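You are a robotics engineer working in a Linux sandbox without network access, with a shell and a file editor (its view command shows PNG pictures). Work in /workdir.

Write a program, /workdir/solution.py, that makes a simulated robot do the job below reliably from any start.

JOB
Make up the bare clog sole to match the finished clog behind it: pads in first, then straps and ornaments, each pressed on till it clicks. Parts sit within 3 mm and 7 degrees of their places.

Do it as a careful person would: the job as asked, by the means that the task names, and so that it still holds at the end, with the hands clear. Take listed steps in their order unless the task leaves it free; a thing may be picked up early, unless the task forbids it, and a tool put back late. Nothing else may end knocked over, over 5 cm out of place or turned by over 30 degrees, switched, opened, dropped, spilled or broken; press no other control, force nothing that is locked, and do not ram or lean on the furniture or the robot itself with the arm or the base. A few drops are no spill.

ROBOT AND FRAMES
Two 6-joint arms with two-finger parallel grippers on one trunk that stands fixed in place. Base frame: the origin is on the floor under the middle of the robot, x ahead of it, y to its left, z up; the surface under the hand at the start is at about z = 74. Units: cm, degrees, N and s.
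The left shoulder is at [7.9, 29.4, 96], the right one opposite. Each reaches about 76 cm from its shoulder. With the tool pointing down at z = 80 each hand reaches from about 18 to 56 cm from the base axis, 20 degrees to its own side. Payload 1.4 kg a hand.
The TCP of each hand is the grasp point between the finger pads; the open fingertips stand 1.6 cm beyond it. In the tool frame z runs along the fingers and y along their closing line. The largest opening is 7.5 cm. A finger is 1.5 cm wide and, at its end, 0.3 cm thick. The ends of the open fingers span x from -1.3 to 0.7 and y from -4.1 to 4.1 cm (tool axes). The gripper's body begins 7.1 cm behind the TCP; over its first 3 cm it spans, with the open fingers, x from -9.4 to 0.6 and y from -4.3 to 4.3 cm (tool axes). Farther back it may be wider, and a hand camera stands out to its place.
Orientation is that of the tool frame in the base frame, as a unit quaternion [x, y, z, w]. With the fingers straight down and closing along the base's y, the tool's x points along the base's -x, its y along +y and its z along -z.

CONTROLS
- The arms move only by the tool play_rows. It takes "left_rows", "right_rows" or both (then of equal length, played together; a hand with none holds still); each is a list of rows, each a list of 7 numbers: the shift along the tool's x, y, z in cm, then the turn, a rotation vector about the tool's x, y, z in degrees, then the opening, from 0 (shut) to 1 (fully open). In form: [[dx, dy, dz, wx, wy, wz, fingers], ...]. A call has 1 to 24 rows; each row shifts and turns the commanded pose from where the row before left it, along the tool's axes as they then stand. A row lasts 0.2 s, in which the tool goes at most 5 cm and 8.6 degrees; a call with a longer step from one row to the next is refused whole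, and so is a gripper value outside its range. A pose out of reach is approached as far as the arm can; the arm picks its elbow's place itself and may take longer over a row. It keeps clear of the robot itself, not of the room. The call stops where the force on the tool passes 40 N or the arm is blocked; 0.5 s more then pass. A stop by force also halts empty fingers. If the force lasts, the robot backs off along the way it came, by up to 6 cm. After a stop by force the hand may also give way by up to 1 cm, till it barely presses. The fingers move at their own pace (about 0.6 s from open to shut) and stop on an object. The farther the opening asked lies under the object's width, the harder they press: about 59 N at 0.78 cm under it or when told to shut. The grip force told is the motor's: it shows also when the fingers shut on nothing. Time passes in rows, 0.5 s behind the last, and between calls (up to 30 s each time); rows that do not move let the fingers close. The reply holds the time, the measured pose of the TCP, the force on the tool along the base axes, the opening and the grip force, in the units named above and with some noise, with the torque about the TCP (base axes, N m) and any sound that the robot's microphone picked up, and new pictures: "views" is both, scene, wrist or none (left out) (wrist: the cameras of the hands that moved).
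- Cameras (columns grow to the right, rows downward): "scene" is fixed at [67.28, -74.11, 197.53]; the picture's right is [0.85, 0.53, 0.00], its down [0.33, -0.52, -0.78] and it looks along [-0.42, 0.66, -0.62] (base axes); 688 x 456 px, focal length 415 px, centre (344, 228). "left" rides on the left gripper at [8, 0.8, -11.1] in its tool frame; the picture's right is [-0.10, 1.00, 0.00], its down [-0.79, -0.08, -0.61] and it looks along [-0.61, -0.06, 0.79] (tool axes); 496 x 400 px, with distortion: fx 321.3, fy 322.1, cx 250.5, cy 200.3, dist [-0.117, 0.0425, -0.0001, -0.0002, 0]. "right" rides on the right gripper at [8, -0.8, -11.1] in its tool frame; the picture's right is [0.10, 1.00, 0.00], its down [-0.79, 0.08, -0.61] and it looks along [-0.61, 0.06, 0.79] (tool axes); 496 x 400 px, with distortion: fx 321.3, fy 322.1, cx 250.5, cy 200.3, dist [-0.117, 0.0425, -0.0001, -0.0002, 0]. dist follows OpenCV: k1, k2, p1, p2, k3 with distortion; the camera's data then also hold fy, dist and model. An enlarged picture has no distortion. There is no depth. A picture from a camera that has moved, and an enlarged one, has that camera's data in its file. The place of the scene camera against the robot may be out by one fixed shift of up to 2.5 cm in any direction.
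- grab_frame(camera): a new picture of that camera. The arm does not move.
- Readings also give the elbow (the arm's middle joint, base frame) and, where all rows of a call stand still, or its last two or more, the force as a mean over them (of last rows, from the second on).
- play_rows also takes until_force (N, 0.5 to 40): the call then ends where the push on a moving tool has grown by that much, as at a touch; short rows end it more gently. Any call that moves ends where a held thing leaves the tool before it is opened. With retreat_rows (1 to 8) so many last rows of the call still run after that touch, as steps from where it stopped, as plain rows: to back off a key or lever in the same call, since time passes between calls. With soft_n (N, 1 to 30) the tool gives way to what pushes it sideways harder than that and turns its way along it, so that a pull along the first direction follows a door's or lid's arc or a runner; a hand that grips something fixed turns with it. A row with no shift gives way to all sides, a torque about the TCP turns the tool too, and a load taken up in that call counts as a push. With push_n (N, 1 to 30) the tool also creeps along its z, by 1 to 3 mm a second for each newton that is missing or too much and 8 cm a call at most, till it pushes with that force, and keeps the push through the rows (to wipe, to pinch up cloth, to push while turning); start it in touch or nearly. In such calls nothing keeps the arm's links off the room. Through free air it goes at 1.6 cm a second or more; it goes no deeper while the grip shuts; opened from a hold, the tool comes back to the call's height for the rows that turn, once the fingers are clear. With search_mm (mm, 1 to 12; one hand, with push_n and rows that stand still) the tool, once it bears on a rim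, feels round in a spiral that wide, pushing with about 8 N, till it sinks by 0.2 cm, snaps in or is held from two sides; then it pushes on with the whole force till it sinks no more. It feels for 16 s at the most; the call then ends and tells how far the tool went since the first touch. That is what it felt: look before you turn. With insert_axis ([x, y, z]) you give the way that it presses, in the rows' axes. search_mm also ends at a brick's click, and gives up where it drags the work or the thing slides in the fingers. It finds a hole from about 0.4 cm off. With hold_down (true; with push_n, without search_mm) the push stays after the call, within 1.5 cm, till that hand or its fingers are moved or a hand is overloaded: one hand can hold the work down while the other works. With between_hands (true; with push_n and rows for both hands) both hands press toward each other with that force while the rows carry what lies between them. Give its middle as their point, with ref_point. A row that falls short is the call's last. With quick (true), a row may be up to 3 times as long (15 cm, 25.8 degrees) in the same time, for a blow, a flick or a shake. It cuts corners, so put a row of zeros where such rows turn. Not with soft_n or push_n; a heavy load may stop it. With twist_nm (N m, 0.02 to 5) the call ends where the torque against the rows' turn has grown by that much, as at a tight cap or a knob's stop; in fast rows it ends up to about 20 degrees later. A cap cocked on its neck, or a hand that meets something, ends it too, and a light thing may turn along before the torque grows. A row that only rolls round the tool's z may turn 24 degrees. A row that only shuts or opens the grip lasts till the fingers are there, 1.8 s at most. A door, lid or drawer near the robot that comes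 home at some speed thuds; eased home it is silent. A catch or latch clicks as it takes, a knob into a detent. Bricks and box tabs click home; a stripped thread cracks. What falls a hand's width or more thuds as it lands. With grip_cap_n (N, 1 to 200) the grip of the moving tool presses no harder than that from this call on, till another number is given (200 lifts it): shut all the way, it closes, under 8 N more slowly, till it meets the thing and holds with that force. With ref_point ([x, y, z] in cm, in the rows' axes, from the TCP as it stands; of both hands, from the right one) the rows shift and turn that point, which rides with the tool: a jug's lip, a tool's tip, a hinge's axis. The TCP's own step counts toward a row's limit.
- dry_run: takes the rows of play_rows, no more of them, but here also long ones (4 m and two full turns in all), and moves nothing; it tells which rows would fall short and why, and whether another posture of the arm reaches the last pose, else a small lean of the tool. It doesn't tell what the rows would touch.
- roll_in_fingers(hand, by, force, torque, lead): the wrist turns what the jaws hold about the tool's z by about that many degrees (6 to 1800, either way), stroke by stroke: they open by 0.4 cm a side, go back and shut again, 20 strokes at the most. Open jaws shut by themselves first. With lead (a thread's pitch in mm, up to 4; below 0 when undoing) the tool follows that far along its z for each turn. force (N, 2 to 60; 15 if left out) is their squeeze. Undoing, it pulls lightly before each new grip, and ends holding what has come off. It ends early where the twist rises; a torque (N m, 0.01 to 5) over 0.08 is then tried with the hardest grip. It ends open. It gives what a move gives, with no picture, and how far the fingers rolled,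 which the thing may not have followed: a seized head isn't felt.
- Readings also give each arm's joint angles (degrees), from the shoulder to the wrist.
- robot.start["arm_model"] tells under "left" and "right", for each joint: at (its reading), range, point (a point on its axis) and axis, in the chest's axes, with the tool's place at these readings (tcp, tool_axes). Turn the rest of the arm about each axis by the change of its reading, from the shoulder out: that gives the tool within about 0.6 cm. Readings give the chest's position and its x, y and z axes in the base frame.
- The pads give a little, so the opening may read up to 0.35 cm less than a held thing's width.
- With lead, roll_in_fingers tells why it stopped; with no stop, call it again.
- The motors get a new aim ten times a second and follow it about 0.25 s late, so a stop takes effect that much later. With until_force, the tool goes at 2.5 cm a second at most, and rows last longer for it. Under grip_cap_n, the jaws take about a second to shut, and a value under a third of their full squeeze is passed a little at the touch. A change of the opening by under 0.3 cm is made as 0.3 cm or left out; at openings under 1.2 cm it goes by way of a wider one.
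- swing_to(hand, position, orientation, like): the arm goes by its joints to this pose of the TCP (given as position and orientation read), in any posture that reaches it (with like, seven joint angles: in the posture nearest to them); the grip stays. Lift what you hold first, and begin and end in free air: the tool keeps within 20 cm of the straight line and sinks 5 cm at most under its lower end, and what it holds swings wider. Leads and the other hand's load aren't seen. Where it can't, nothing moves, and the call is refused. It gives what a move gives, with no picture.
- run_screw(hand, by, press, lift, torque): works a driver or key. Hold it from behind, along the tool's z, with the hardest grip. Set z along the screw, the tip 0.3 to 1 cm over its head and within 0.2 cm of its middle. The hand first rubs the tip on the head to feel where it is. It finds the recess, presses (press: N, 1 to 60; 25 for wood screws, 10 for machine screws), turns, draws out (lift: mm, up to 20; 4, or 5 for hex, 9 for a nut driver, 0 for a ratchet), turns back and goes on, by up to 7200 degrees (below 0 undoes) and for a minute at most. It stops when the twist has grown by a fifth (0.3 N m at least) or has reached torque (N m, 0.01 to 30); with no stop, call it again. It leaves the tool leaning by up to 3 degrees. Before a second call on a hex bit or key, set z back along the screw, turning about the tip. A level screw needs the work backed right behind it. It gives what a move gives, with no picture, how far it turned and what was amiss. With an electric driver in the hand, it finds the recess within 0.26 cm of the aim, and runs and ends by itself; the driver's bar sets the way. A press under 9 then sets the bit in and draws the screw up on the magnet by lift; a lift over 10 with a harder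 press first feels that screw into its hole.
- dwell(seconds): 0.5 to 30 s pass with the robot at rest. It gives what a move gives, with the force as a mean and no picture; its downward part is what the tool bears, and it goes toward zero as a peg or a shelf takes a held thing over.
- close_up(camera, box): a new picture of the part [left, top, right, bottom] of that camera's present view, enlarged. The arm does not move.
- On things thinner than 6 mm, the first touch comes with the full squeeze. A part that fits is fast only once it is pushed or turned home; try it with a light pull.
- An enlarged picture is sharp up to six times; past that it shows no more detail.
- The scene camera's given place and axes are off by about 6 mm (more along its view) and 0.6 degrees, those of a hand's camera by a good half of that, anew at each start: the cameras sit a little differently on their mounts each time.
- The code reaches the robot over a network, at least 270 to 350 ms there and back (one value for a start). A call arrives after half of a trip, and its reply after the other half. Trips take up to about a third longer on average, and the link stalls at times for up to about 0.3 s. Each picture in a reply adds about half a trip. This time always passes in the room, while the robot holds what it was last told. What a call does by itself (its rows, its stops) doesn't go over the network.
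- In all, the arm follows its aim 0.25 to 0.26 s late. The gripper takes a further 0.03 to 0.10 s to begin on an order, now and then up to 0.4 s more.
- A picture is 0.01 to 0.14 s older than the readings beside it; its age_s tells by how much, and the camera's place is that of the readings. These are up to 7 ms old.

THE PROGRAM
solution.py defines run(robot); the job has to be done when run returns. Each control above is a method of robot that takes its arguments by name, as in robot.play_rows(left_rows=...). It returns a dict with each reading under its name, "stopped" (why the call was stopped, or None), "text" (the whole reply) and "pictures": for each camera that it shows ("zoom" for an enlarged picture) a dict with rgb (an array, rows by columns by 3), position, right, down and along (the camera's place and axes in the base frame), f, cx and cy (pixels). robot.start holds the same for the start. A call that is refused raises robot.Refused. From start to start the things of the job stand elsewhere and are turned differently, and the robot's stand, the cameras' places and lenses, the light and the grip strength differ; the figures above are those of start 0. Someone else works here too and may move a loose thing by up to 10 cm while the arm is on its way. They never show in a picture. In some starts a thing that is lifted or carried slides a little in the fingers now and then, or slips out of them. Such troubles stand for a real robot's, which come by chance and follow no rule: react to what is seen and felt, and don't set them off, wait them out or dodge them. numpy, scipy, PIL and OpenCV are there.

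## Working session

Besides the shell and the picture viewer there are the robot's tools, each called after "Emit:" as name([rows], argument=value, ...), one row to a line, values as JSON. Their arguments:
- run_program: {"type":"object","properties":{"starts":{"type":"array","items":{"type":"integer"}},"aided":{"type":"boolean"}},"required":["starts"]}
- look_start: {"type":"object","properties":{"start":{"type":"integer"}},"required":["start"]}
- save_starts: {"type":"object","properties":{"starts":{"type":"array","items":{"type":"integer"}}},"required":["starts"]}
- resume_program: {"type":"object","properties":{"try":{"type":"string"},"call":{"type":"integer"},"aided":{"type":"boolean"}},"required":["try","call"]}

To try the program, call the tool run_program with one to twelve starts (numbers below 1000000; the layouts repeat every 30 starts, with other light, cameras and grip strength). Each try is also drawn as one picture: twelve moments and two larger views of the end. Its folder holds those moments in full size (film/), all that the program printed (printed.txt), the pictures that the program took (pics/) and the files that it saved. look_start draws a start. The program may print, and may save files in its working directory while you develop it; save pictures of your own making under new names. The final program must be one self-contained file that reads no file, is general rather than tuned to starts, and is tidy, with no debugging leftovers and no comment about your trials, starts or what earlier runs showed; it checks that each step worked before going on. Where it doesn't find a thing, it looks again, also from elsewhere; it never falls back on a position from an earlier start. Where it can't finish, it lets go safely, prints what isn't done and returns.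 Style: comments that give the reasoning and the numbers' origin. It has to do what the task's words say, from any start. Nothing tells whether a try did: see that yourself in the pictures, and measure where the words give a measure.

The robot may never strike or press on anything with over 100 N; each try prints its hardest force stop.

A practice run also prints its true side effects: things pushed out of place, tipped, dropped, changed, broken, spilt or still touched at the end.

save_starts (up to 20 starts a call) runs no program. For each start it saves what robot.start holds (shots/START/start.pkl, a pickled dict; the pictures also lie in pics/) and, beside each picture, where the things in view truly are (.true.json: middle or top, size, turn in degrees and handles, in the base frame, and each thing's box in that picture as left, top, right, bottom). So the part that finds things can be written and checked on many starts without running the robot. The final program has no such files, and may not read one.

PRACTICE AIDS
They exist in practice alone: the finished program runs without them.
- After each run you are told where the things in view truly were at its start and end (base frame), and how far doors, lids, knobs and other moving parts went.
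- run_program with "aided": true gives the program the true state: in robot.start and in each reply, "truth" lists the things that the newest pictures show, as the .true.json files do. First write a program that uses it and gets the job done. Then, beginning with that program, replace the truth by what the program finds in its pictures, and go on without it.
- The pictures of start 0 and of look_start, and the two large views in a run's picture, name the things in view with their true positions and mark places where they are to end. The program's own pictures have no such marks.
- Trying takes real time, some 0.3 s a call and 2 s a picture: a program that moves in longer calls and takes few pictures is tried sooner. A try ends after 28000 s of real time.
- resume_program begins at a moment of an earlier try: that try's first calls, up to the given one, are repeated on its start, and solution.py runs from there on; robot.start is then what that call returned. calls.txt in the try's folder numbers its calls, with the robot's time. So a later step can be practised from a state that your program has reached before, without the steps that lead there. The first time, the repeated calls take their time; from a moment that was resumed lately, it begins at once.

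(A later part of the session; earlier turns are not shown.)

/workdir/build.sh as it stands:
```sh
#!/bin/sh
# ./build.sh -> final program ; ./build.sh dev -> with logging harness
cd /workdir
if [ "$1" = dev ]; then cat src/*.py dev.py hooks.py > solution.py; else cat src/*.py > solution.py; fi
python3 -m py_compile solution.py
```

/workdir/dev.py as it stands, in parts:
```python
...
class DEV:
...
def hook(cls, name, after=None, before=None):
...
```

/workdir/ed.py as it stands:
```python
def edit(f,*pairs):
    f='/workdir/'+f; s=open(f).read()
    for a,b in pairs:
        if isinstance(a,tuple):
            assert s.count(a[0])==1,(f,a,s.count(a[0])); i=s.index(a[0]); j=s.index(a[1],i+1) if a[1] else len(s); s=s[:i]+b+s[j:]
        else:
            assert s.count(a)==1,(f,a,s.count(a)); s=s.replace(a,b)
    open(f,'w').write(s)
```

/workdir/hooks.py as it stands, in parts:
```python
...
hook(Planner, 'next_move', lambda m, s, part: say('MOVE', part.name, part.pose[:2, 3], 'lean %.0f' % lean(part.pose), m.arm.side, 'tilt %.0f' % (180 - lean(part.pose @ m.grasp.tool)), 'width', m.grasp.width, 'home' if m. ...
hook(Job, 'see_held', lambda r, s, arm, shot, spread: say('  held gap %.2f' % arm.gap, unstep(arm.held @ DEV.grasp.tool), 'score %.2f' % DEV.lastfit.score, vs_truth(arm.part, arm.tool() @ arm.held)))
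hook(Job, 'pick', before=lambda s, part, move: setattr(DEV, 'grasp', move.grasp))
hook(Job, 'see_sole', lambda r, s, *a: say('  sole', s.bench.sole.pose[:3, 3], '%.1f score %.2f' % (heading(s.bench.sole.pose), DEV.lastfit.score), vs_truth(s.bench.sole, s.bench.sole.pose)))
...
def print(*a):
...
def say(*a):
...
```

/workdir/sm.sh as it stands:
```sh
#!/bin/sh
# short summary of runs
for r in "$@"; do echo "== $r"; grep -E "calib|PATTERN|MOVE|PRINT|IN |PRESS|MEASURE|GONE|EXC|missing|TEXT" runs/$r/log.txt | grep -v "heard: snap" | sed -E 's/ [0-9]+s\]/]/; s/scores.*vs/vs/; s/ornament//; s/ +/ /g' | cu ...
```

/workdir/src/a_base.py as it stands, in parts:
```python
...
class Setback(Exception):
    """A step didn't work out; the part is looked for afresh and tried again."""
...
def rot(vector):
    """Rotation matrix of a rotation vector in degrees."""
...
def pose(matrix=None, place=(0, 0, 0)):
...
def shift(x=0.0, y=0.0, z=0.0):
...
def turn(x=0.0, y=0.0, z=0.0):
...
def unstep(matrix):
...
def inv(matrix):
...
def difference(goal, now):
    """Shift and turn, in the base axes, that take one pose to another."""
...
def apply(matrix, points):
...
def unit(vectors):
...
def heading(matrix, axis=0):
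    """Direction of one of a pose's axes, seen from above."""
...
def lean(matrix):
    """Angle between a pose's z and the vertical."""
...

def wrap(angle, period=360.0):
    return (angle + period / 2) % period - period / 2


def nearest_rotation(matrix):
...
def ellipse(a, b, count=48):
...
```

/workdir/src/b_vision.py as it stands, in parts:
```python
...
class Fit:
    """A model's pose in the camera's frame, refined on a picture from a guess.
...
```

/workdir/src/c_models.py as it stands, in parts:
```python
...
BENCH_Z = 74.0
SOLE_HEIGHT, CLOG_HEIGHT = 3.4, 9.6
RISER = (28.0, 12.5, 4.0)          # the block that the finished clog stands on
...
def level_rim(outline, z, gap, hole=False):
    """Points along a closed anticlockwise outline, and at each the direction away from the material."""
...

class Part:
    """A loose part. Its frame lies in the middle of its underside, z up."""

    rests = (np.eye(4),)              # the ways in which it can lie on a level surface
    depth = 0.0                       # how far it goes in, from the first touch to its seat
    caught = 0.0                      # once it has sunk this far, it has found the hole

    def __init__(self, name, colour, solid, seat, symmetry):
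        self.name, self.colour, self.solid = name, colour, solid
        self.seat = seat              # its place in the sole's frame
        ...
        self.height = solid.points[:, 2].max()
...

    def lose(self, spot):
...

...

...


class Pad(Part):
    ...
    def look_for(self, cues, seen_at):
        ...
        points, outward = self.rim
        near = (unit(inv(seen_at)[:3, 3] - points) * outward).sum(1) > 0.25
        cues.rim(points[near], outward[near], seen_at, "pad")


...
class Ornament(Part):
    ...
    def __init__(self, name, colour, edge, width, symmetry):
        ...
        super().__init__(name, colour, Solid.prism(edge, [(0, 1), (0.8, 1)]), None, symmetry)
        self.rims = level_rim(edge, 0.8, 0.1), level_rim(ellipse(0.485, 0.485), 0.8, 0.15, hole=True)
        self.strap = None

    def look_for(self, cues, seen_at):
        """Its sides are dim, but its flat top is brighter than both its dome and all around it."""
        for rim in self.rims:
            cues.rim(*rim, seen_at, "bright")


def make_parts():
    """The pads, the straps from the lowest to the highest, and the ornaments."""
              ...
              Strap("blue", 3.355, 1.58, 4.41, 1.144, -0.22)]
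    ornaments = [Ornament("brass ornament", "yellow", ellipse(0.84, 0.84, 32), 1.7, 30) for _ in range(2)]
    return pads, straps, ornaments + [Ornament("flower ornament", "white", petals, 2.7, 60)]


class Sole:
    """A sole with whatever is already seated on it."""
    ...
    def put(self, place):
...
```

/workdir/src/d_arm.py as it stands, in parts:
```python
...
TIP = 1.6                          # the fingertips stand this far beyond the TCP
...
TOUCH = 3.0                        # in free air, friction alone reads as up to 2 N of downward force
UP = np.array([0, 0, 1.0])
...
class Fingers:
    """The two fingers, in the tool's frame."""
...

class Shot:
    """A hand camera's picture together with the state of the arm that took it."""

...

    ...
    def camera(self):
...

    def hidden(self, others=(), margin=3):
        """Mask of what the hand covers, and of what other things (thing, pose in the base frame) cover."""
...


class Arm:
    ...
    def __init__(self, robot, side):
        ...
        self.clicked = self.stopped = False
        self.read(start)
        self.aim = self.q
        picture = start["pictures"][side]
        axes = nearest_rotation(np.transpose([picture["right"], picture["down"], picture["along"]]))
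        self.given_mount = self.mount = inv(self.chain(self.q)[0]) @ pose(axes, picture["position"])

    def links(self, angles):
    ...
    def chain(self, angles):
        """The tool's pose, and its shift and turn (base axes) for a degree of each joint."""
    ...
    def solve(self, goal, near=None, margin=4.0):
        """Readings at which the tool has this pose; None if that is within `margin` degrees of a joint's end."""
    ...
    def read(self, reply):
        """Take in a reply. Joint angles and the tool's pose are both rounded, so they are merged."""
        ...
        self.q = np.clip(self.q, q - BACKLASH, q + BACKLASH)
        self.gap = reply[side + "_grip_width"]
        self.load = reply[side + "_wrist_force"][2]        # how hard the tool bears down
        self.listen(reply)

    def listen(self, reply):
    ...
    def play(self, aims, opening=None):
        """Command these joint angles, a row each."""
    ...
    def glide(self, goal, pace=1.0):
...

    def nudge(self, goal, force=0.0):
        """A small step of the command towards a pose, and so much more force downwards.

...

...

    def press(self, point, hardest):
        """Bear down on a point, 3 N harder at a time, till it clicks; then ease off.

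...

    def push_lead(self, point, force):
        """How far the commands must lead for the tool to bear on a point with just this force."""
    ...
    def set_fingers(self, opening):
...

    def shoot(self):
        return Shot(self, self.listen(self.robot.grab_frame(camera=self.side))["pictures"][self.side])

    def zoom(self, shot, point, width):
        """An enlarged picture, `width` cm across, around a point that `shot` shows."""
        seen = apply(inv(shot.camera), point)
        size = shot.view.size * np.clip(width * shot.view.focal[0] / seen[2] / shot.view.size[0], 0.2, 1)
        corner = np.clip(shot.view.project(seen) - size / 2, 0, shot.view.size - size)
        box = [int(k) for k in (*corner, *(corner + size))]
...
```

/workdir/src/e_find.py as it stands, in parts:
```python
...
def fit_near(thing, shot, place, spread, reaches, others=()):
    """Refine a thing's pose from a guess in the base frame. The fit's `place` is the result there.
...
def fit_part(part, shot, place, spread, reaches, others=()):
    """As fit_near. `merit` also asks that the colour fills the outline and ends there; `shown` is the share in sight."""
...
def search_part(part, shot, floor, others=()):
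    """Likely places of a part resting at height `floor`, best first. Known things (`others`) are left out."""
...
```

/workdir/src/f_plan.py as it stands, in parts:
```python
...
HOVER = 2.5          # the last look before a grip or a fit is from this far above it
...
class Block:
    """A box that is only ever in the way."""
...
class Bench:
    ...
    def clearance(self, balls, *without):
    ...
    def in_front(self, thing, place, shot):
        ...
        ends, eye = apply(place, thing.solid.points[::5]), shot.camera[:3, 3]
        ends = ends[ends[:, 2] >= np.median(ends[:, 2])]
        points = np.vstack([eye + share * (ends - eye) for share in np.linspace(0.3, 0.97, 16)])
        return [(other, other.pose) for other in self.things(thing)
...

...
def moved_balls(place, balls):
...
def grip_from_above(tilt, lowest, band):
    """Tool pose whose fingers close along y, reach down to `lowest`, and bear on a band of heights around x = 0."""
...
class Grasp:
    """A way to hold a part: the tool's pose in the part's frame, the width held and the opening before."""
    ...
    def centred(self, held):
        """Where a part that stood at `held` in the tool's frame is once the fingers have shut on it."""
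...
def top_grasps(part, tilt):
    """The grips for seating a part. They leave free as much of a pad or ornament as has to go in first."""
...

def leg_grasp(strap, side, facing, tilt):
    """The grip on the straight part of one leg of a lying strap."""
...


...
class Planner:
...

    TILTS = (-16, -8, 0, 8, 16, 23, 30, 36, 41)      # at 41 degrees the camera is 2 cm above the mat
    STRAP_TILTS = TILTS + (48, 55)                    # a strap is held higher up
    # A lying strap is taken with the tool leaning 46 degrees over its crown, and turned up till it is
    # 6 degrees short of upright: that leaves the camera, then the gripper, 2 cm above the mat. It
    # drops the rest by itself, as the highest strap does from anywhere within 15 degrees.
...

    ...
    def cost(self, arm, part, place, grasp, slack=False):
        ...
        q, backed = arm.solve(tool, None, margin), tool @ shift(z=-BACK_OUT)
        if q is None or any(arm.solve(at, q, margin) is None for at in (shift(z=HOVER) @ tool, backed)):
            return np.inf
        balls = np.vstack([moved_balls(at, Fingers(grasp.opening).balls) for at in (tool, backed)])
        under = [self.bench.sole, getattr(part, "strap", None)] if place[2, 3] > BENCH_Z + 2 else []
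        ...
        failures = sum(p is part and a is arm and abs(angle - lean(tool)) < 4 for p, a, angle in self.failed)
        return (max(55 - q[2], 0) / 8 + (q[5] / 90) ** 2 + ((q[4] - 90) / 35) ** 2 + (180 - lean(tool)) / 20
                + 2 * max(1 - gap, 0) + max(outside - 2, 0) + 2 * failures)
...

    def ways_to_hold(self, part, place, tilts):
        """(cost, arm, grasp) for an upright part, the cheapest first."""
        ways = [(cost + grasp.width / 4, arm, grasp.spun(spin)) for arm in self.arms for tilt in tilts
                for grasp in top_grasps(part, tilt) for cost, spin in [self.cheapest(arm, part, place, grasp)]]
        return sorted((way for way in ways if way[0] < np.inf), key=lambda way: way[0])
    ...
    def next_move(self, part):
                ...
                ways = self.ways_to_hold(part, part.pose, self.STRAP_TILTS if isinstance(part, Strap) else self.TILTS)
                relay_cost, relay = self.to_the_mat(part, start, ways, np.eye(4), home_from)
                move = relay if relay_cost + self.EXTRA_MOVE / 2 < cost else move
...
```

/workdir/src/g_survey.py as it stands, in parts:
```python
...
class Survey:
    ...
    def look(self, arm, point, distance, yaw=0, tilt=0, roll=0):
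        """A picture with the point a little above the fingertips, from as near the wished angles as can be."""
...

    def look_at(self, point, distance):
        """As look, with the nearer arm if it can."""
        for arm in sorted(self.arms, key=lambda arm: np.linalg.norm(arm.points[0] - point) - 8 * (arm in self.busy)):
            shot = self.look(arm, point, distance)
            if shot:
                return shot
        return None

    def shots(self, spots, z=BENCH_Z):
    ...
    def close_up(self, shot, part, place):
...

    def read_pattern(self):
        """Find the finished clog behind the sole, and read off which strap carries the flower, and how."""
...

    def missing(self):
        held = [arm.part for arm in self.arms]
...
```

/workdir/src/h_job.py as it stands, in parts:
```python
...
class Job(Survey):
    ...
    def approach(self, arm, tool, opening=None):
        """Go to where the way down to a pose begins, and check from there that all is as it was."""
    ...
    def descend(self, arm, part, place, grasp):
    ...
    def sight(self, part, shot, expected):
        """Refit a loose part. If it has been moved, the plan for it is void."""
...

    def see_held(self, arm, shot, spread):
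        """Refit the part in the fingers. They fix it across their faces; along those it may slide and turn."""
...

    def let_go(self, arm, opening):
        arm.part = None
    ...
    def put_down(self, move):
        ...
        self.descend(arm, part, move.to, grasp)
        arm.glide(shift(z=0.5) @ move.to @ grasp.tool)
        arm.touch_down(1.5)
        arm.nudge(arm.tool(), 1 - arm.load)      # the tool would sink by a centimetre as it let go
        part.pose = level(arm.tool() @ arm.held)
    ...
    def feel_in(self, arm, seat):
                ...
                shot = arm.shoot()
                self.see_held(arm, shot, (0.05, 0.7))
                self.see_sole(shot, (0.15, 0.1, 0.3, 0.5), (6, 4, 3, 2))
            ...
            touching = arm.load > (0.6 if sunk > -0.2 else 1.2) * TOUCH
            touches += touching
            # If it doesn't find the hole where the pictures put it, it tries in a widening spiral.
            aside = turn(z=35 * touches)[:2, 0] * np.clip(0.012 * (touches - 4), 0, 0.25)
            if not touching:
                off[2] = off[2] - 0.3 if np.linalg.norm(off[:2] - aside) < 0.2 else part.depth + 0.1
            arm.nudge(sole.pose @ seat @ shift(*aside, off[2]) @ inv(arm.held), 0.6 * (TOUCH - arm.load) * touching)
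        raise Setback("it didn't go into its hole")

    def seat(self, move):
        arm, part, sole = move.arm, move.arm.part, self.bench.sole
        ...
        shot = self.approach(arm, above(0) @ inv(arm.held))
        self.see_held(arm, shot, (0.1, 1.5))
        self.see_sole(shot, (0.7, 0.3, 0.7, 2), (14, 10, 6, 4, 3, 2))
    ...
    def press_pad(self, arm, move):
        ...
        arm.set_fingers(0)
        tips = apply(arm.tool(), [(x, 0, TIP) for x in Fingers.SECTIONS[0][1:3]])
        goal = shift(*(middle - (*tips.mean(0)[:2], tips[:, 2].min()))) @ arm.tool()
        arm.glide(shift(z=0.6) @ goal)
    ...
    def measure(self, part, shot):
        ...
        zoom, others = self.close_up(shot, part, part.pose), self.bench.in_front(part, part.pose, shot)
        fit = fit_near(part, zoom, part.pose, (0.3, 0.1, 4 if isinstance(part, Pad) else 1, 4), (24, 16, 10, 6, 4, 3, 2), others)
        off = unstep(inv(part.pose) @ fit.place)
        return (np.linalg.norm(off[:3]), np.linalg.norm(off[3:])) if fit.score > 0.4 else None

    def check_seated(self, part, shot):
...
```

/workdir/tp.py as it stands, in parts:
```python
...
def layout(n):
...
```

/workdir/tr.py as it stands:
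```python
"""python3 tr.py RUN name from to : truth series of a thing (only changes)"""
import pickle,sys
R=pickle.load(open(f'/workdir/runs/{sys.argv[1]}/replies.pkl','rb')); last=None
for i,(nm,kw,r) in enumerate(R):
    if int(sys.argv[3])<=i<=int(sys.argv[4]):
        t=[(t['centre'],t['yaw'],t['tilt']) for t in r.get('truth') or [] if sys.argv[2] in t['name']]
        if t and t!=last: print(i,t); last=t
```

```bash
cd /workdir
python3 - <<'EOF'
from ed import edit
edit('src/a_base.py',
('def wrap(angle', '''def slid_to_height(place, eye, z):
    """A thing seen from `eye`, moved along the line of sight to a height: the picture can hardly tell the two apart."""
    ray = place[:3, 3] - eye
    return shift(*ray * (z - place[2, 3]) / ray[2]) @ place


def wrap(angle'''))
edit('src/c_models.py',
('''        near = (unit(inv(seen_at)[:3, 3] - points) * outward).sum(1) > 0.25
''','''        near = faces_camera(points, outward, seen_at) > 0.1
'''),
('class Part:','''def faces_camera(points, outward, seen_at):
    return (unit(inv(seen_at)[:3, 3] - points) * outward).sum(1)


class Part:'''),
('''        self.rims = level_rim(edge, 0.8, 0.1), level_rim(ellipse(0.485, 0.485), 0.8, 0.15, hole=True)
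''','''        self.rim, self.dome = level_rim(edge, 0.8, 0.1), level_rim(ellipse(0.485, 0.485), 0.8, 0.2, hole=True)
'''),
('''        """Its sides are dim, but its flat top is brighter than both its dome and all around it."""
        for rim in self.rims:
            cues.rim(*rim, seen_at, "bright")
''','''        """Only its flat top shows well: that is brighter than its sides and its dome."""
        points, outward = self.rim
        near = faces_camera(points, outward, seen_at) > 0
        cues.rim(points[near], outward[near], seen_at, "bright")
        cues.rim(points[~near], outward[~near], seen_at, "bright", plain=False)
        cues.rim(*self.dome, seen_at, "bright", noise=2.0)
'''),
('ellipse(0.84, 0.84, 32)','ellipse(0.855, 0.855, 32)'))
edit('src/d_arm.py',
('''        self.read(start)
        self.aim = self.q
        picture = start["pictures"][side]
        axes = nearest_rotation(np.transpose([picture["right"], picture["down"], picture["along"]]))
        self.given_mount = self.mount = inv(self.chain(self.q)[0]) @ pose(axes, picture["position"])
''','''        self.read(start)
        self.aim = self.q
        self.given_mount = self.mount = inv(self.chain(self.q)[0]) @ told_camera(start["pictures"][side])
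'''),
('class Shot:','''def told_camera(picture):
    return pose(nearest_rotation(np.transpose([picture[axis] for axis in ("right", "down", "along")])), picture["position"])


class Shot:'''),
('''        self.gap = reply[side + "_grip_width"]
''','''        self.told, self.gap = told, reply[side + "_grip_width"]
'''),
(('    def nudge(','    def press('),'''    def nudge(self, goal, force=0.0, loose=False):
        """A small step of the command towards a pose, and so much more force downwards.

        Every command comes with a random error that grows with its length, so the last millimetres
        are made in steps of 1.5 mm at most, which take up the dead band bit by bit. Turning back jerks
        a stretched arm up or down, so a `loose` step leaves 2 mm sideways and 1 degree as they are.
        """
        tool, rates = self.chain(self.q + self.offsets)
        miss = difference(goal, tool)
        for part, let_be, most in ((miss[:2], 0.2, 0.15), (miss[2:3], 0, 0.15), (miss[3:], 1, 0.5)):
            size = np.linalg.norm(part) + 1e-9
            part *= np.clip(0.7 * (size - loose * let_be), 0, most) / size
        self.play([self.aim + np.linalg.solve(rates, miss) + self.push_lead(tool[:3, 3], force * -UP)])

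    def lower_to(self, goal):
        """Come down on a pose from 4 mm above it, till its height is right to 0.7 mm or the tool bears on something."""
        self.glide(shift(z=0.4) @ goal)
        for _ in range(20):
            miss = difference(goal, self.tool())
            if abs(miss[2]) < 0.07 and np.linalg.norm(miss[:2]) < 0.35 or self.load > 2 * TOUCH:
                break
            self.nudge(goal, loose=True)

    def touch_down(self, farthest):
        """Go straight down till the tool bears on something; tells whether it did within so many cm."""
        start, fell = self.tool(), np.inf
        for _ in range(30):
            sunk = start[2, 3] - self.tool()[2, 3]
            if self.load > TOUCH and fell < 0.07 or self.clicked or sunk > farthest:
                break
            self.nudge(shift(z=-sunk - 0.3) @ start, loose=True)
            fell = start[2, 3] - self.tool()[2, 3] - sunk
        return self.load > TOUCH

    def tips(self):
        """The front and back corners of the fingers' ends, midway between the two."""
        return apply(self.tool(), [(x, 0, TIP) for x in Fingers.SECTIONS[0][1:3]])

'''),
('''    def shoot(self):
        return Shot(self, self.listen(self.robot.grab_frame(camera=self.side))["pictures"][self.side])
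''','''    def shoot(self):
        """A picture at rest: if the arm has crept on since its last reading, it is read again."""
        for again in (True, True, False):
            picture = self.listen(self.robot.grab_frame(camera=self.side))["pictures"][self.side]
            if not again or np.linalg.norm((told_camera(picture) @ inv(self.given_mount) - self.told)[:3, 3]) < 0.16:
                return Shot(self, picture)
            self.play([self.aim])
'''))
edit('src/f_plan.py',
('''        ends = ends[ends[:, 2] >= np.median(ends[:, 2])]
''','''        ends = ends[ends[:, 2] > ends[:, 2].mean()]
'''),
('''        if q is None or any(arm.solve(at, q, margin) is None for at in (shift(z=HOVER) @ tool, backed)):
            return np.inf
''','''        around = [] if q is None else [arm.solve(at, q, margin) for at in (shift(z=HOVER) @ tool, backed)]
        if q is None or any(angles is None for angles in around):
            return np.inf
        elbow = min(angles[2] for angles in around + [q])      # near 0 the arm is stretched, and clumsy
'''),
('''        return (max(55 - q[2], 0) / 8 + (q[5] / 90) ** 2''','''        return ((max(55 - elbow, 0) / 12) ** 2 + (q[5] / 90) ** 2'''))
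edit('src/g_survey.py',
(('    def read_pattern(','    def missing('),'''    def find_pattern(self, clog):
        """Find the finished clog behind the sole, by way of its red or its blue strap."""
        x, y = self.bench.sole.pose[:2, 3]
        top = BENCH_Z + RISER[2] + SOLE_HEIGHT
        for shot in self.shots([(max(x + 18, 60) + a, y + b) for a in (0, 8, -8) for b in (0, -12, 12)], top):
            guesses = [fit.place @ turn(z=spin) @ inv(strap.seat) for strap in clog.parts[-2:] for spin in (0, 180)
                       for fit in search_part(strap, shot, top - strap.depth)[:1] if lean(fit.place) < 45]
            fits = [fit_near(clog, shot, guess, (1, 0.3, 1, 6), (12, 8, 6, 4, 3, 2)) for guess in guesses]
            fit = max(fits, key=lambda fit: fit.count, default=None)
            if fit and fit.score > 0.45 and fit.count > 50:
                return clog.put(fit.place)
        raise Setback("the finished clog is nowhere to be seen")

    def read_pattern(self):
        """Read off which strap of the finished clog carries the flower, and how that is turned."""
        bench = self.bench
        pads, straps, (*_, flower) = make_parts()
        clog, half = Sole(pads + straps), np.array(RISER) / 2
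        for part in clog.parts:
            part.seated = True
        self.find_pattern(clog)
        bench.pattern = [Block(clog.pose, (-half[0], -half[1], -RISER[2] - SOLE_HEIGHT), (half[0], half[1], 0)),
                         Block(clog.pose, (-0.5, -4.5, 0), (10.2, 4.5, 6.4))]
        bench.ceiling = BENCH_Z + CLOG_HEIGHT
        for distance, yaw in ((24, 0), (30, 30), (30, -30), (38, 0)):
            crown = apply(straps[1].pose, (0, 0, straps[1].height + 1))
            shot = self.look_at(crown, distance, yaw)
            if shot:
                clog.put(fit_near(clog, shot, clog.pose, (1, 0.5, 1, 3), (14, 10, 6, 4, 3, 2)).place)
                zoom = shot.arm.zoom(shot, crown, 13)
                fits = [(fit_part(flower, zoom, strap.pose @ shift(z=strap.height) @ turn(z=spin), (0.5, 0.4, 1, 15),
                                  (20, 12, 8, 5, 3, 2)), i) for i, strap in enumerate(straps) for spin in (0, 15, 30, 45)]
                fit, chosen = max(fits, key=lambda pair: pair[0].merit)
                if fit.merit > 0.4 and fit.shown > 0.9:
                    break
        else:
            raise Setback("the finished clog's ornaments can't be made out")
        *brass, flower = bench.ornaments
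        for i, strap in enumerate(bench.straps):
            ornament = flower if i == chosen else brass.pop()
            ornament.strap, ornament.seat = strap, strap.seat @ shift(z=strap.height + 0.06)
        # From this far the turn reads to about 3 degrees, so the nearest round angle is taken.
        flower.seat = flower.seat @ turn(z=round(wrap(heading(inv(clog.pose) @ fit.place), 60), -1))

'''),
('''    def look_at(self, point, distance):''','''    def look_at(self, point, distance, yaw=0):'''),
('''            shot = self.look(arm, point, distance)
            if shot:
                return shot
''','''            shot = self.look(arm, point, distance, yaw)
            if shot:
                return shot
'''))
edit('src/h_job.py',
(('    def see_held(','    def let_go('),'''    def see_held(self, arm, shot, slide, pivot):
        """Refit the part in the fingers. They fix it across their faces; along those it may slide and turn.

        An ornament is too small to show its distance, so its height stays as it was felt while that fits.
        """
        part, tool = arm.part, inv(arm.mount)
        zoom = self.close_up(shot, part, arm.tool() @ arm.held)
        zoom.part = shot.part = None
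        guess, axes = tool @ arm.held, tool @ turn(y=np.degrees(np.arctan2(arm.held[0, 2], arm.held[2, 2])))
        spread = (slide, 0.05, 0.005 if isinstance(part, Ornament) else slide, 0.5, pivot, 0.7)
        fit = Fit(part, zoom.view, guess, axes, spread, (12, 8, 5, 3, 2), zoom.hidden())
        if fit.score < 0.75:
            slid = (0.6, 0.1, 0.6, 1, 10, 2)
            starts = [Fit(part, shot.view, guess, axes, slid, (10, 6, 4, 3), shot.hidden(),
                          tool @ shift(z=1) @ turn(y=angle) @ shift(z=-1) @ arm.held).pose for angle in (0, -7, 7, -16, 16)]
            other = max((Fit(part, zoom.view, guess, axes, slid, (8, 5, 3, 2), zoom.hidden(), start) for start in starts),
                        key=lambda fit: fit.count)
            fit = other if other.count > 1.3 * fit.count else fit
        if fit.score < 0.3:
            raise Setback("it can't be made out in the fingers")
        shot.part = part
        shot.held = arm.held = arm.mount @ fit.pose
        return fit

    def feel_height(self, arm, part, grasp, eye):
        """A flat part is held by its top 4 to 6 mm. To get that right, the fingertips touch what it lies on."""
        arm.glide(shift(z=0.4) @ part.pose @ grasp.tool)
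        if not arm.touch_down(2) or abs(arm.tips()[:, 2].min() - part.pose[2, 3]) > 0.65:
            part.lose(part.pose[:3, 3])
            self.let_go(arm, grasp.opening)
            raise Setback("the fingers didn't come down beside it")
        part.pose = slid_to_height(part.pose, eye, arm.tips()[:, 2].min())

    def pick(self, part, move):
        arm, grasp, planned = move.arm, move.grasp, part.pose
        arm.clicked = False
        self.sight(part, self.approach(arm, planned @ grasp.tool, grasp.opening), planned)
        shot = self.descend(arm, part, part.pose, grasp)
        self.sight(part, shot, part.pose)
        if not isinstance(part, Strap):
            self.feel_height(arm, part, grasp, shot.camera[:3, 3])
        goal = part.pose @ grasp.tool
        arm.lower_to(goal)
        arm.set_fingers(0)
        # The pads give, so the gap reads up to 0.35 less than the width held.
        if not max(grasp.width - 0.45, 0.15) < arm.gap < grasp.width + 0.25:
            part.lose(part.pose[:3, 3])
            self.let_go(arm, grasp.opening)
            raise Setback("the fingers didn't shut on it as they should")
        arm.part, arm.held, arm.grip_gap = part, grasp.centred(inv(arm.tool()) @ part.pose), arm.gap
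        part.pose = None
        arm.glide(shift(z=HOVER) @ goal)
        self.see_held(arm, arm.shoot(), 0.15, 2)

'''),
('''        arm.glide(shift(z=0.5) @ move.to @ grasp.tool)
        arm.touch_down(1.5)
''','''        arm.glide(shift(z=0.8) @ move.to @ grasp.tool)
        arm.clicked = False
        arm.touch_down(2)
'''),
('self.see_held(arm, shot, (0.05, 0.7))','self.see_held(arm, shot, 0.05, 0.7)'),
('self.see_held(arm, shot, (0.1, 1.5))','self.see_held(arm, shot, 0.1, 1.5)'),
('''            touches += touching
''','''            touches += touching
            if touching and touches > 2 and sunk < -0.08 and isinstance(part, Ornament):
                # It bears on the stud, so it hangs lower in the fingers than it seemed to.
                tool, held = arm.tool(), arm.tool() @ arm.held
                arm.held = inv(tool) @ slid_to_height(held, apply(tool, arm.mount[:3, 3]), held[2, 3] + 0.5 * sunk)
            if touching and touches % 10 == 0:      # it may already hang in the chamfer, held by friction
                arm.press(apply(arm.tool(), arm.held[:3, 3]), 6)
                continue
'''),
('''        tips = apply(arm.tool(), [(x, 0, TIP) for x in Fingers.SECTIONS[0][1:3]])
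''','''        tips = arm.tips()
'''),
('''        fit = fit_near(part, zoom, part.pose, (0.3, 0.1, 4 if isinstance(part, Pad) else 1, 4), (24, 16, 10, 6, 4, 3, 2), others)
        off = unstep(inv(part.pose) @ fit.place)
        return (np.linalg.norm(off[:3]), np.linalg.norm(off[3:])) if fit.score > 0.4 else None
''','''        # A pad's outline can't tell a lean from a turn, so it is fitted level; if it leans, the fit is poor.
        spread, least = ((0.3, 0.02, 0.1, 4), 0.7) if isinstance(part, Pad) else ((0.3, 0.1, 1, 4), 0.4)
        fit = fit_near(part, zoom, part.pose, spread, (24, 16, 10, 6, 4, 3, 2), others)
        off = unstep(inv(part.pose) @ fit.place)
        return (np.linalg.norm(off[:3]), np.linalg.norm(off[3:])) if fit.score > least else None
'''))
edit('hooks.py',("lambda r, s, arm, shot, spread: say('  held gap %.2f' % arm.gap, unstep(arm.held @ DEV.grasp.tool), 'score %.2f' % DEV.lastfit.score","lambda r, s, arm, *a: say('  held gap %.2f' % arm.gap, unstep(arm.held @ DEV.grasp.tool), 'score %.2f' % r.score"),
("hook(Job, 'pick'","hook(Job, 'feel_height', lambda r, s, arm, part, *a: say('  felt z %.2f seen %.2f' % (part.pose[2, 3], DEV.z0)), lambda s, arm, part, *a: setattr(DEV, 'z0', part.pose[2, 3]))\nhook(Job, 'pick'"))
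EOF
./build.sh dev && timeout 500 python3 tp.py 2>&1 | tail -32 | cut -c1-230
```

```text
0 sole [46. 14.] -10 lo:R0>L0(58) ro:R36>L0(98) ye:L16(43) re:L0(58) bl:L0(74) br:L0(57) br:L16(57) fl:L8(56) 8s
1 sole [47. 18.] 84 lo:L0(87) ro:L0(58) ye:L16(98) re:L0(70) bl:L0(66) br:L0(63) br:L0(78) fl:L0(77) 3s
2 sole [52. 14.] -95 lo:L0(61) ro:L23(93) ye:L46>L16(59) re:L46>L8(47) bl:L8(55) br:L0(61) br:L16(55) fl:L0(57) 4s
3 sole [50. 18.] -83 lo:L8(63) ro:R23>L0(70) ye:L8(50) re:L8(61) bl:L0(53) br:L23(92) br:L0(50) fl:L0(62) 5s
4 sole [56. 18.] -85 lo:L16(46) ro:L41(110) ye:L23(53) re:L16(46) bl:L46>L16(56) br:L23(70) br:L23(55) fl:L8(45) 5s
5 sole [34.  7.] -100 lo:R0(78) ro:R16(48) ye:L46>L0(81) re:L0(89) bl:L8(86) ? ? ? 2s
6 sole [49.  9.] -104 lo:L16(59) ro:R16>L0(68) ye:L16(61) re:L0>R46>L8(49) bl:L8(55) br:R30(58) br:L0(53) fl:L0(58) 12s
7 sole [58.  7.] -112 lo:L23(41) ro:R23>L23(45) ye:L30(57) re:L30(61) bl:L46>L30(63) br:L30(61) br:R30(63) fl:R30(43) 6s
8 sole [47. 16.] -90 lo:L23(87) ro:L36(127) ye:L16(81) re:L46>L0(60) bl:L0>R46>L0(66) br:L0(62) br:L0(57) fl:L0(67) 12s
9 sole [40.  7.] 11 lo:L8(76) ro:R16(89) ye:L0(51) re:L16(84) bl:L0(76) br:R16(56) br:L8(60) fl:R23(51) 3s
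10 sole [48. 12.] -81 lo:L8(59) ro:L16(95) ye:L16(60) re:L46>L8(58) bl:L46>L0(54) br:L16(81) br:L16(61) fl:L8(56) 4s
11 sole [43. 11.] -85 lo:R16(55) ro:L23(120) ye:L46>L0(53) re:L23(96) bl:L0(75) br:R23(57) br:L0(63) fl:L0(60) 4s
12 sole [50. 16.] -72 lo:L8(56) ro:L30(104) ye:L16(56) re:L8(56) bl:L0(53) br:L0(59) br:L16(58) fl:L8(53) 4s
13 sole [59.  8.] -94 lo:R41(44) ro:R36>L23(55) ye:L16>L36(45) re:L48>L36(58) bl:L30(53) br:L30(53) br:R36(57) fl:L36(46) 10s
14 sole [50. 14.] -93 lo:L0(51) ro:L0(58) ye:L46>L8(47) re:L8(56) bl:L8(63) br:L0(59) br:L0(50) fl:L0(60) 3s
15 sole [50. 17.] -100 lo:L16(75) ro:R36>L0(58) ye:L23(90) re:L0>L46>L0(50) bl:L0(54) br:L0(59) br:L0(58) fl:R0>L0(64) 11s
16 sole [36.  7.] -74 lo:R0(61) ro:R16(49) ye:L0(68) re:L0(81) bl:R46>L0(91) ? ? fl:L0(71) 3s
17 sole [44.  7.] -105 lo:R8(55) ro:R0>L0(69) ye:L8(61) re:L0(51) bl:L0(58) br:R16(48) br:L0(63) fl:L0(61) 6s
18 sole [52.  2.] -73 lo:R23(60) ro:R30(49) ye:L8>R23(63) re:L36(50) bl:L23(47) br:R23(49) br:R23(61) fl:R30(58) 17s
19 sole [54.  8.] -86 lo:FAIL ro:R8>L8(55) ye:L30(51) re:L23(50) bl:L16(45) br:L23(64) br:L30(55) fl:L23(49) 7s
20 sole [45. 11.] -82 lo:L0(58) ro:R0>L0(87) ye:L46>L8(57) re:L0(55) bl:L0(67) br:L0(60) br:L0(51) fl:L0(55) 6s
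21 sole [59. 18.] -107 lo:L41(93) ro:FAIL ye:L36(84) re:L30(75) bl:L23(59) br:L23(56) br:L23(57) fl:L16(51) 5s
22 sole [48. 16.] -86 lo:L16(83) ro:R36>L0(89) ye:L16(74) re:L23(92) bl:L46>L0(63) br:L30(107) br:L0(60) fl:R8>L0(60) 11s
23 sole [50. 20.] -80 lo:L8(66) ro:L23(106) ye:L8(54) re:L8(64) bl:L46>L0(56) br:L0(59) br:L0(53) fl:L0(53) 4s
24 sole [55.  6.] -96 lo:R30(48) ro:R30>L16(54) ye:FAIL re:L30(58) bl:L23(51) br:L23(50) br:R23(51) fl:R30(51) 8s
25 sole [54. 15.] -84 lo:L30(78) ro:FAIL ye:L23(54) re:L8>R46>L23(66) bl:L16(61) br:R0>L0(53) br:L23(53) ? 15s
26 sole [48. 16.] -80 lo:L8(66) ro:R16>L0(88) ye:L8(53) re:L16(78) bl:L0(60) br:L0(56) br:L0(49) fl:L0(52) 7s
27 sole [46.  7.] -73 lo:R16(53) ro:R36(61) ye:L23(56) re:L23(71) bl:L46>L0(53) br:L23(89) br:L16(49) fl:L16(62) 10s
28 sole [47. 16.] -84 lo:L23(93) ro:L36(127) ye:L8(61) re:L30(101) bl:L46>L0(65) br:L0(59) br:L0(60) fl:L0(61) 7s
29 sole [45. 10.] -89 lo:L0(58) ro:R30>L0(89) ye:L8(56) re:L16(79) bl:L0(62) br:L23(97) br:L0(53) fl:L8(65) 6s
```

```bash
cd /workdir && cat tp.py | head -40; python3 mont.py v/a.png 2 1.1 shots/{19,21,24,25}/pics/*scene.png
```

```text
"""offline planner test on the 30 true layouts"""
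from lib import *
class Rb: pass
def layout(n):
    s=pickle.load(open(f'shots/{n}/start.pkl','rb')); r=Rb(); r.start=s
    arms=[Arm(r,'left'),Arm(r,'right')]; b=Bench(); T={}
    for f in sorted(_g.glob(f'shots/{n}/pics/*.true.json')):
        d=json.load(open(f)); d=d if isinstance(d,list) else d.get('things',d.get('truth'))
        for t in d: T[(t['name'],tuple(t['centre']))]=t
    T=list(T.values()); get=lambda nm:[t for t in T if t['name']==nm]
    t=(get('bare clog sole')+[dict(centre=[45,15],yaw=-90)])[0]; b.sole.put(shift(*t['centre'][:2],77.4)@turn(z=t['yaw']))
    t=(get('finished clog')+get('pattern riser')+[dict(centre=[57.8+5*np.ceil((t['centre'][0]+18.5-57.8)/5)+5*(n in(9,11,29,22,15,18,24,13,19,25)),.5+5*round((t['centre'][1]-.5)/5)],yaw=-90)])[0]; c=shift(*t['centre'][:2],81.4)@turn(z=t['yaw']); half=np.array(RISER)/2
    b.pattern=[Block(c,(-half[0],-half[1],-7.4),(half[0],half[1],0)),Block(c,(-0.5,-4.5,0),(10.2,4.5,6.4))]; b.ceiling=83.6
    brass=get('brass ornament')
    for p in b.parts:
        L=[brass.pop()] if p.name.startswith('brass') and brass else get(p.name.replace(' pad',' clog pad').replace(' strap',' clog strap')) if not p.name.startswith('brass') else []
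        if not L: continue
        t=L[0]
        p.pose=shift(*t['centre'][:2],74)@turn(z=t['yaw'])
        if t['tilt']>45: p.pose=p.pose@shift(x=-(p.height+.55)/2)@LYING
    br=b.ornaments[:2]
    for i,st in enumerate(b.straps):
        o=b.ornaments[2] if i==1 else br.pop(); o.strap,o.seat=st,st.seat@shift(z=st.height)
    cells=np.moveaxis(np.indices(b.mat.shape),0,-1)+WORK_AREA[0]+.5
    b.mat=(cells[...,0]>b.sole.pose[0,3]-22)&(cells[...,0]<76)&(cells[...,1]>b.sole.pose[1,3]-30)&(cells[...,1]<b.sole.pose[1,3]+32)
    b.mat_outline=cv2.convexHull(cells[b.mat].astype(np.float32))
    return arms,b
import glob as _g
if __name__=='__main__':
  for n in map(int,sys.argv[1:] or range(30)):
    arms,b=layout(n); P=Planner(arms,b); out=[]; t0=time.time()
    for p in b.parts:
        if p.pose is None: out.append('?'); continue
        s=p.name[:2]+':'
        for _ in range(4):
            try: m=P.next_move(p)
            except Setback as e: s+='FAIL'; break
            to=b.sole.pose@m.to if m.home else m.to; q=m.arm.solve(to@m.grasp.tool)
            s+='%s%.0f'%(m.arm.side[0].upper(),180-lean(p.pose@m.grasp.tool))+('(%.0f)'%q[2] if m.home else '>')
            if m.home: break
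```

View /workdir/v/a.png

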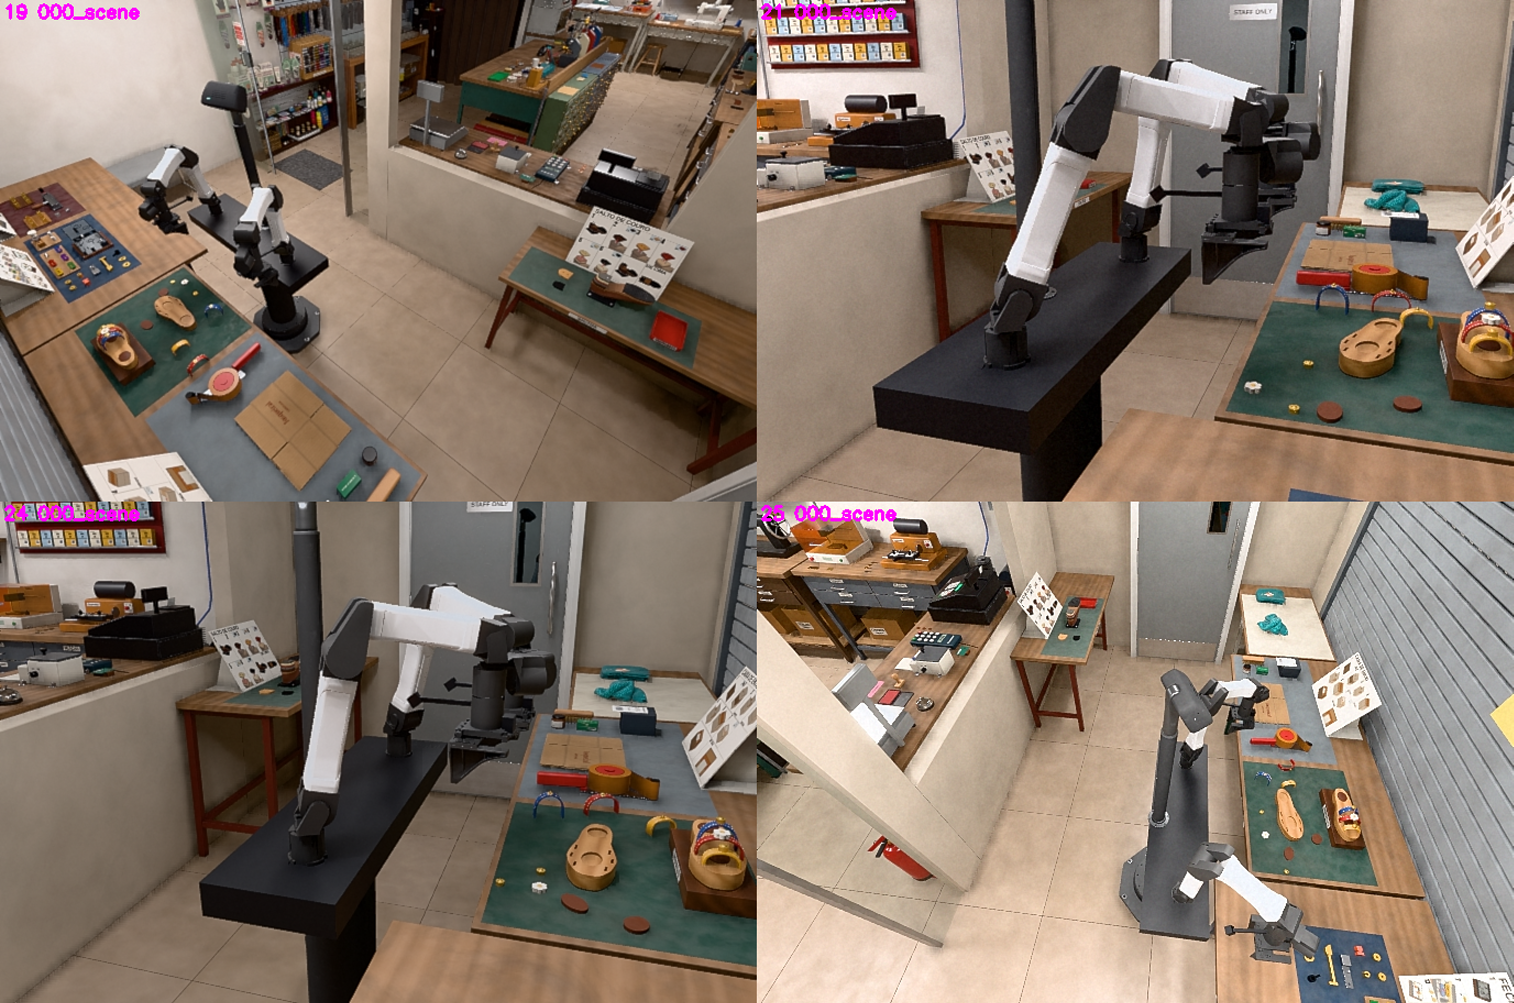

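```bash
cd /workdir && cat > t35.py <<'EOF'
from tp import *
np.set_printoptions(suppress=True,precision=1,linewidth=200)
for n,i in ((19,0),(21,1),(25,1),(24,2)):
    arms,b=layout(n); p=b.parts[i]; print(n,p.name,p.pose[:2,3],'yaw %.0f'%heading(p.pose),'riser',b.pattern[0].pose[:2,3],'sole',b.sole.pose[:2,3],heading(b.sole.pose))
    if n==19: print(arms[0].range.T)
    for arm in arms:
        res=[]
        for tilt in (30,36,41,47,55,62):
            best=None
            for th in range(0,360,10):
                if i==2:
                    if th%180!=90: continue
                    tool=p.pose@turn(z=th)@grip_from_above(tilt,p.height-1.3,(p.height-.4,p.height)); op=3.6
                else:
                    tool=p.pose@turn(z=th)@grip_from_above(tilt,0.3,(0,.8)); op=2*np.hypot(p.length/2*np.sin(np.radians(th)),p.width/2*np.cos(np.radians(th)))+1.6
                for off in (0,0.8):
                    t2=shift(*-off*unit(tool[:3,2]*(1,1,0)))@tool
                    q=arm.solve(t2,None,-4)
                    if q is None: continue
                    balls=moved_balls(t2,Fingers(min(op,7.5)).balls); gap=b.clearance(balls,p); fl=(balls[:,2]-74-balls[:,3])[balls[:,3]>1].min()
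                    k=min(q[2]/25,gap+.5)
                    if best is None or k>best[0]: best=(k,'t%d th%d off%.1f elbow %.0f gap %.1f floor %.1f'%(tilt,th,off,q[2],gap,fl))
            if best: print('   ',arm.side,best[1])
EOF
python3 t35.py
```

```text
19 long pad [65.2  3.1] yaw -80 riser [77.8 10.5] sole [53.9  8.4] -86.0
[[-148.  -88.    2.  -88.    2. -118.]
 [ 173.  118.  175.   88.  178.  118.]]
    left t36 th60 off0.8 elbow 29 gap 0.8 floor 4.2
    left t41 th80 off0.8 elbow 39 gap -0.4 floor 2.9
    left t47 th20 off0.0 elbow 36 gap -1.8 floor 1.4
    left t55 th10 off0.0 elbow 37 gap 0.6 floor -0.8
    left t62 th10 off0.0 elbow 50 gap 0.1 floor -2.8
    right t47 th130 off0.0 elbow 21 gap 0.5 floor 1.4
    right t55 th140 off0.0 elbow 39 gap 0.2 floor -0.8
    right t62 th150 off0.0 elbow 35 gap -0.3 floor -2.8
21 round pad [64.6 -2.9] yaw -121 riser [77.8 20.5] sole [59.3 18.1] -107.0
    left t41 th90 off0.8 elbow 27 gap 0.5 floor 2.9
    left t47 th100 off0.8 elbow 49 gap 2.6 floor 1.4
    left t55 th100 off0.0 elbow 60 gap 2.3 floor -0.8
    left t62 th120 off0.8 elbow 62 gap 2.2 floor -2.8
    right t36 th150 off0.8 elbow 35 gap 3.4 floor 4.2
    right t41 th150 off0.8 elbow 52 gap 2.1 floor 2.9
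    right t47 th120 off0.8 elbow 56 gap 2.9 floor 1.4
    right t55 th120 off0.8 elbow 69 gap 2.3 floor -0.8
    right t62 th180 off0.8 elbow 70 gap 2.3 floor -2.8
25 round pad [65.7  4.4] yaw -115 riser [77.8 15.5] sole [54.  14.7] -84.0
    left t36 th90 off0.8 elbow 31 gap 0.8 floor 4.2
    left t41 th120 off0.8 elbow 34 gap -0.1 floor 2.9
    left t47 th130 off0.8 elbow 38 gap -0.0 floor 1.4
    left t55 th50 off0.0 elbow 46 gap -0.5 floor -0.8
    left t62 th40 off0.0 elbow 34 gap 0.0 floor -2.8
    right t47 th140 off0.8 elbow 33 gap 0.5 floor 1.4
    right t55 th170 off0.0 elbow 36 gap 0.7 floor -0.8
    right t62 th180 off0.8 elbow 43 gap 0.6 floor -2.8
24 yellow strap [70.4 24.9] yaw -63 riser [82.8  5.5] sole [55.4  5.8] -96.00000000000001
    left t41 th90 off0.8 elbow 31 gap 1.8 floor 5.2
    left t47 th90 off0.0 elbow 45 gap 0.2 floor 3.6
    left t55 th90 off0.0 elbow 60 gap -1.9 floor 1.5
    left t62 th90 off0.0 elbow 68 gap -2.4 floor -0.5
```

```bash
cd /workdir && python3 - <<'EOF'
from ed import edit
edit('src/f_plan.py',
('def leg_grasp(','''def far_grasps(part, tilt):
    """Grips that only have to bring a part nearer: from any side, and up to 0.8 short of its middle."""
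    if isinstance(part, Strap):
        return [Grasp(shift(y=-0.8) @ grasp.tool, grasp.width) for grasp in top_grasps(part, tilt)]
    grasps, tool = [], grip_from_above(tilt, 0.2, (0, part.height))
    for spin in range(0, part.symmetry, 10):
        points, outward = (k @ rot((0, 0, spin)) for k in part.rim)
        for short in (0, 0.4, 0.8):
            between = np.flatnonzero(np.abs(points[:, 0] + short) < 0.6)      # the fingers bear over 1.2 cm
            a, b = between[points[between, 1].argmax()], between[points[between, 1].argmin()]
            line = unit(points[a] - points[b])
            if min(outward[a] @ line, -outward[b] @ line) > np.cos(np.radians(20)):      # or it would squirt out
                middle = shift(-short, (points[a, 1] + points[b, 1]) / 2)
                grasps.append(Grasp(turn(z=spin) @ middle @ tool, points[a, 1] - points[b, 1]))
    return grasps


def leg_grasp('''),
('''    STRAP_TILTS = TILTS + (48, 55)                    # a strap is held higher up
''','''    STRAP_TILTS = TILTS + (48, 55)                    # a strap is held higher up
    FAR_TILTS = (30, 33, 36, 38, 41, 44, 47)
'''),
("# at 41 degrees the camera is 2 cm above the mat","# at 41 degrees the camera is 3 cm above the mat"),
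('''    def ways_to_hold(self, part, place, tilts):''','''    def ways_to_hold(self, part, place, tilts, grasps=top_grasps):'''),
("for grasp in top_grasps(part, tilt) for cost","for grasp in grasps(part, tilt) for cost"),
('''                relay_cost, relay = self''','''                if not ways or ways[0][0] > 10:
                    ways += [(cost + 2, *way) for cost, *way in self.ways_to_hold(part, part.pose, self.FAR_TILTS, far_grasps)]
                    ways.sort(key=lambda way: way[0])
                relay_cost, relay = self'''))
EOF
./build.sh dev && timeout 500 python3 tp.py 0 13 19 21 22 24 25 2>&1 | cut -c1-230
```

```text
0 sole [46. 14.] -10 lo:R0>L0(58) ro:R36>L0(98) ye:L16(43) re:L0(58) bl:L0(74) br:L0(57) br:L16(57) fl:L8(56) 9s
13 sole [59.  8.] -94 lo:R41(44) ro:R36>L23(55) ye:L16>L36(45) re:L48>L36(58) bl:L30(53) br:L30(53) br:R36(57) fl:L36(46) 11s
19 sole [54.  8.] -86 lo:L38>L23(50) ro:R8>L8(55) ye:L30(51) re:L23(50) bl:L16(45) br:L23(64) br:L30(55) fl:L23(49) 11s
21 sole [59. 18.] -107 lo:L41(93) ro:R41>L23(54) ye:L36(84) re:L30(75) bl:L23(59) br:L23(56) br:L23(57) fl:L16(51) 12s
22 sole [48. 16.] -86 lo:L16(83) ro:R36>L0(89) ye:L16(74) re:L23(92) bl:L46>L0(63) br:L30(107) br:L0(60) fl:R8>L0(60) 12s
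24 sole [55.  6.] -96 lo:R30(48) ro:R30>L16(54) ye:L44>L30(45) re:L30(58) bl:L23(51) br:L23(50) br:R23(51) fl:R30(51) 11s
25 sole [54. 15.] -84 lo:L30(78) ro:L38>L0(61) ye:L23(54) re:L8>R46>L23(66) bl:L16(61) br:R0>L0(53) br:L23(53) ? 22s
```

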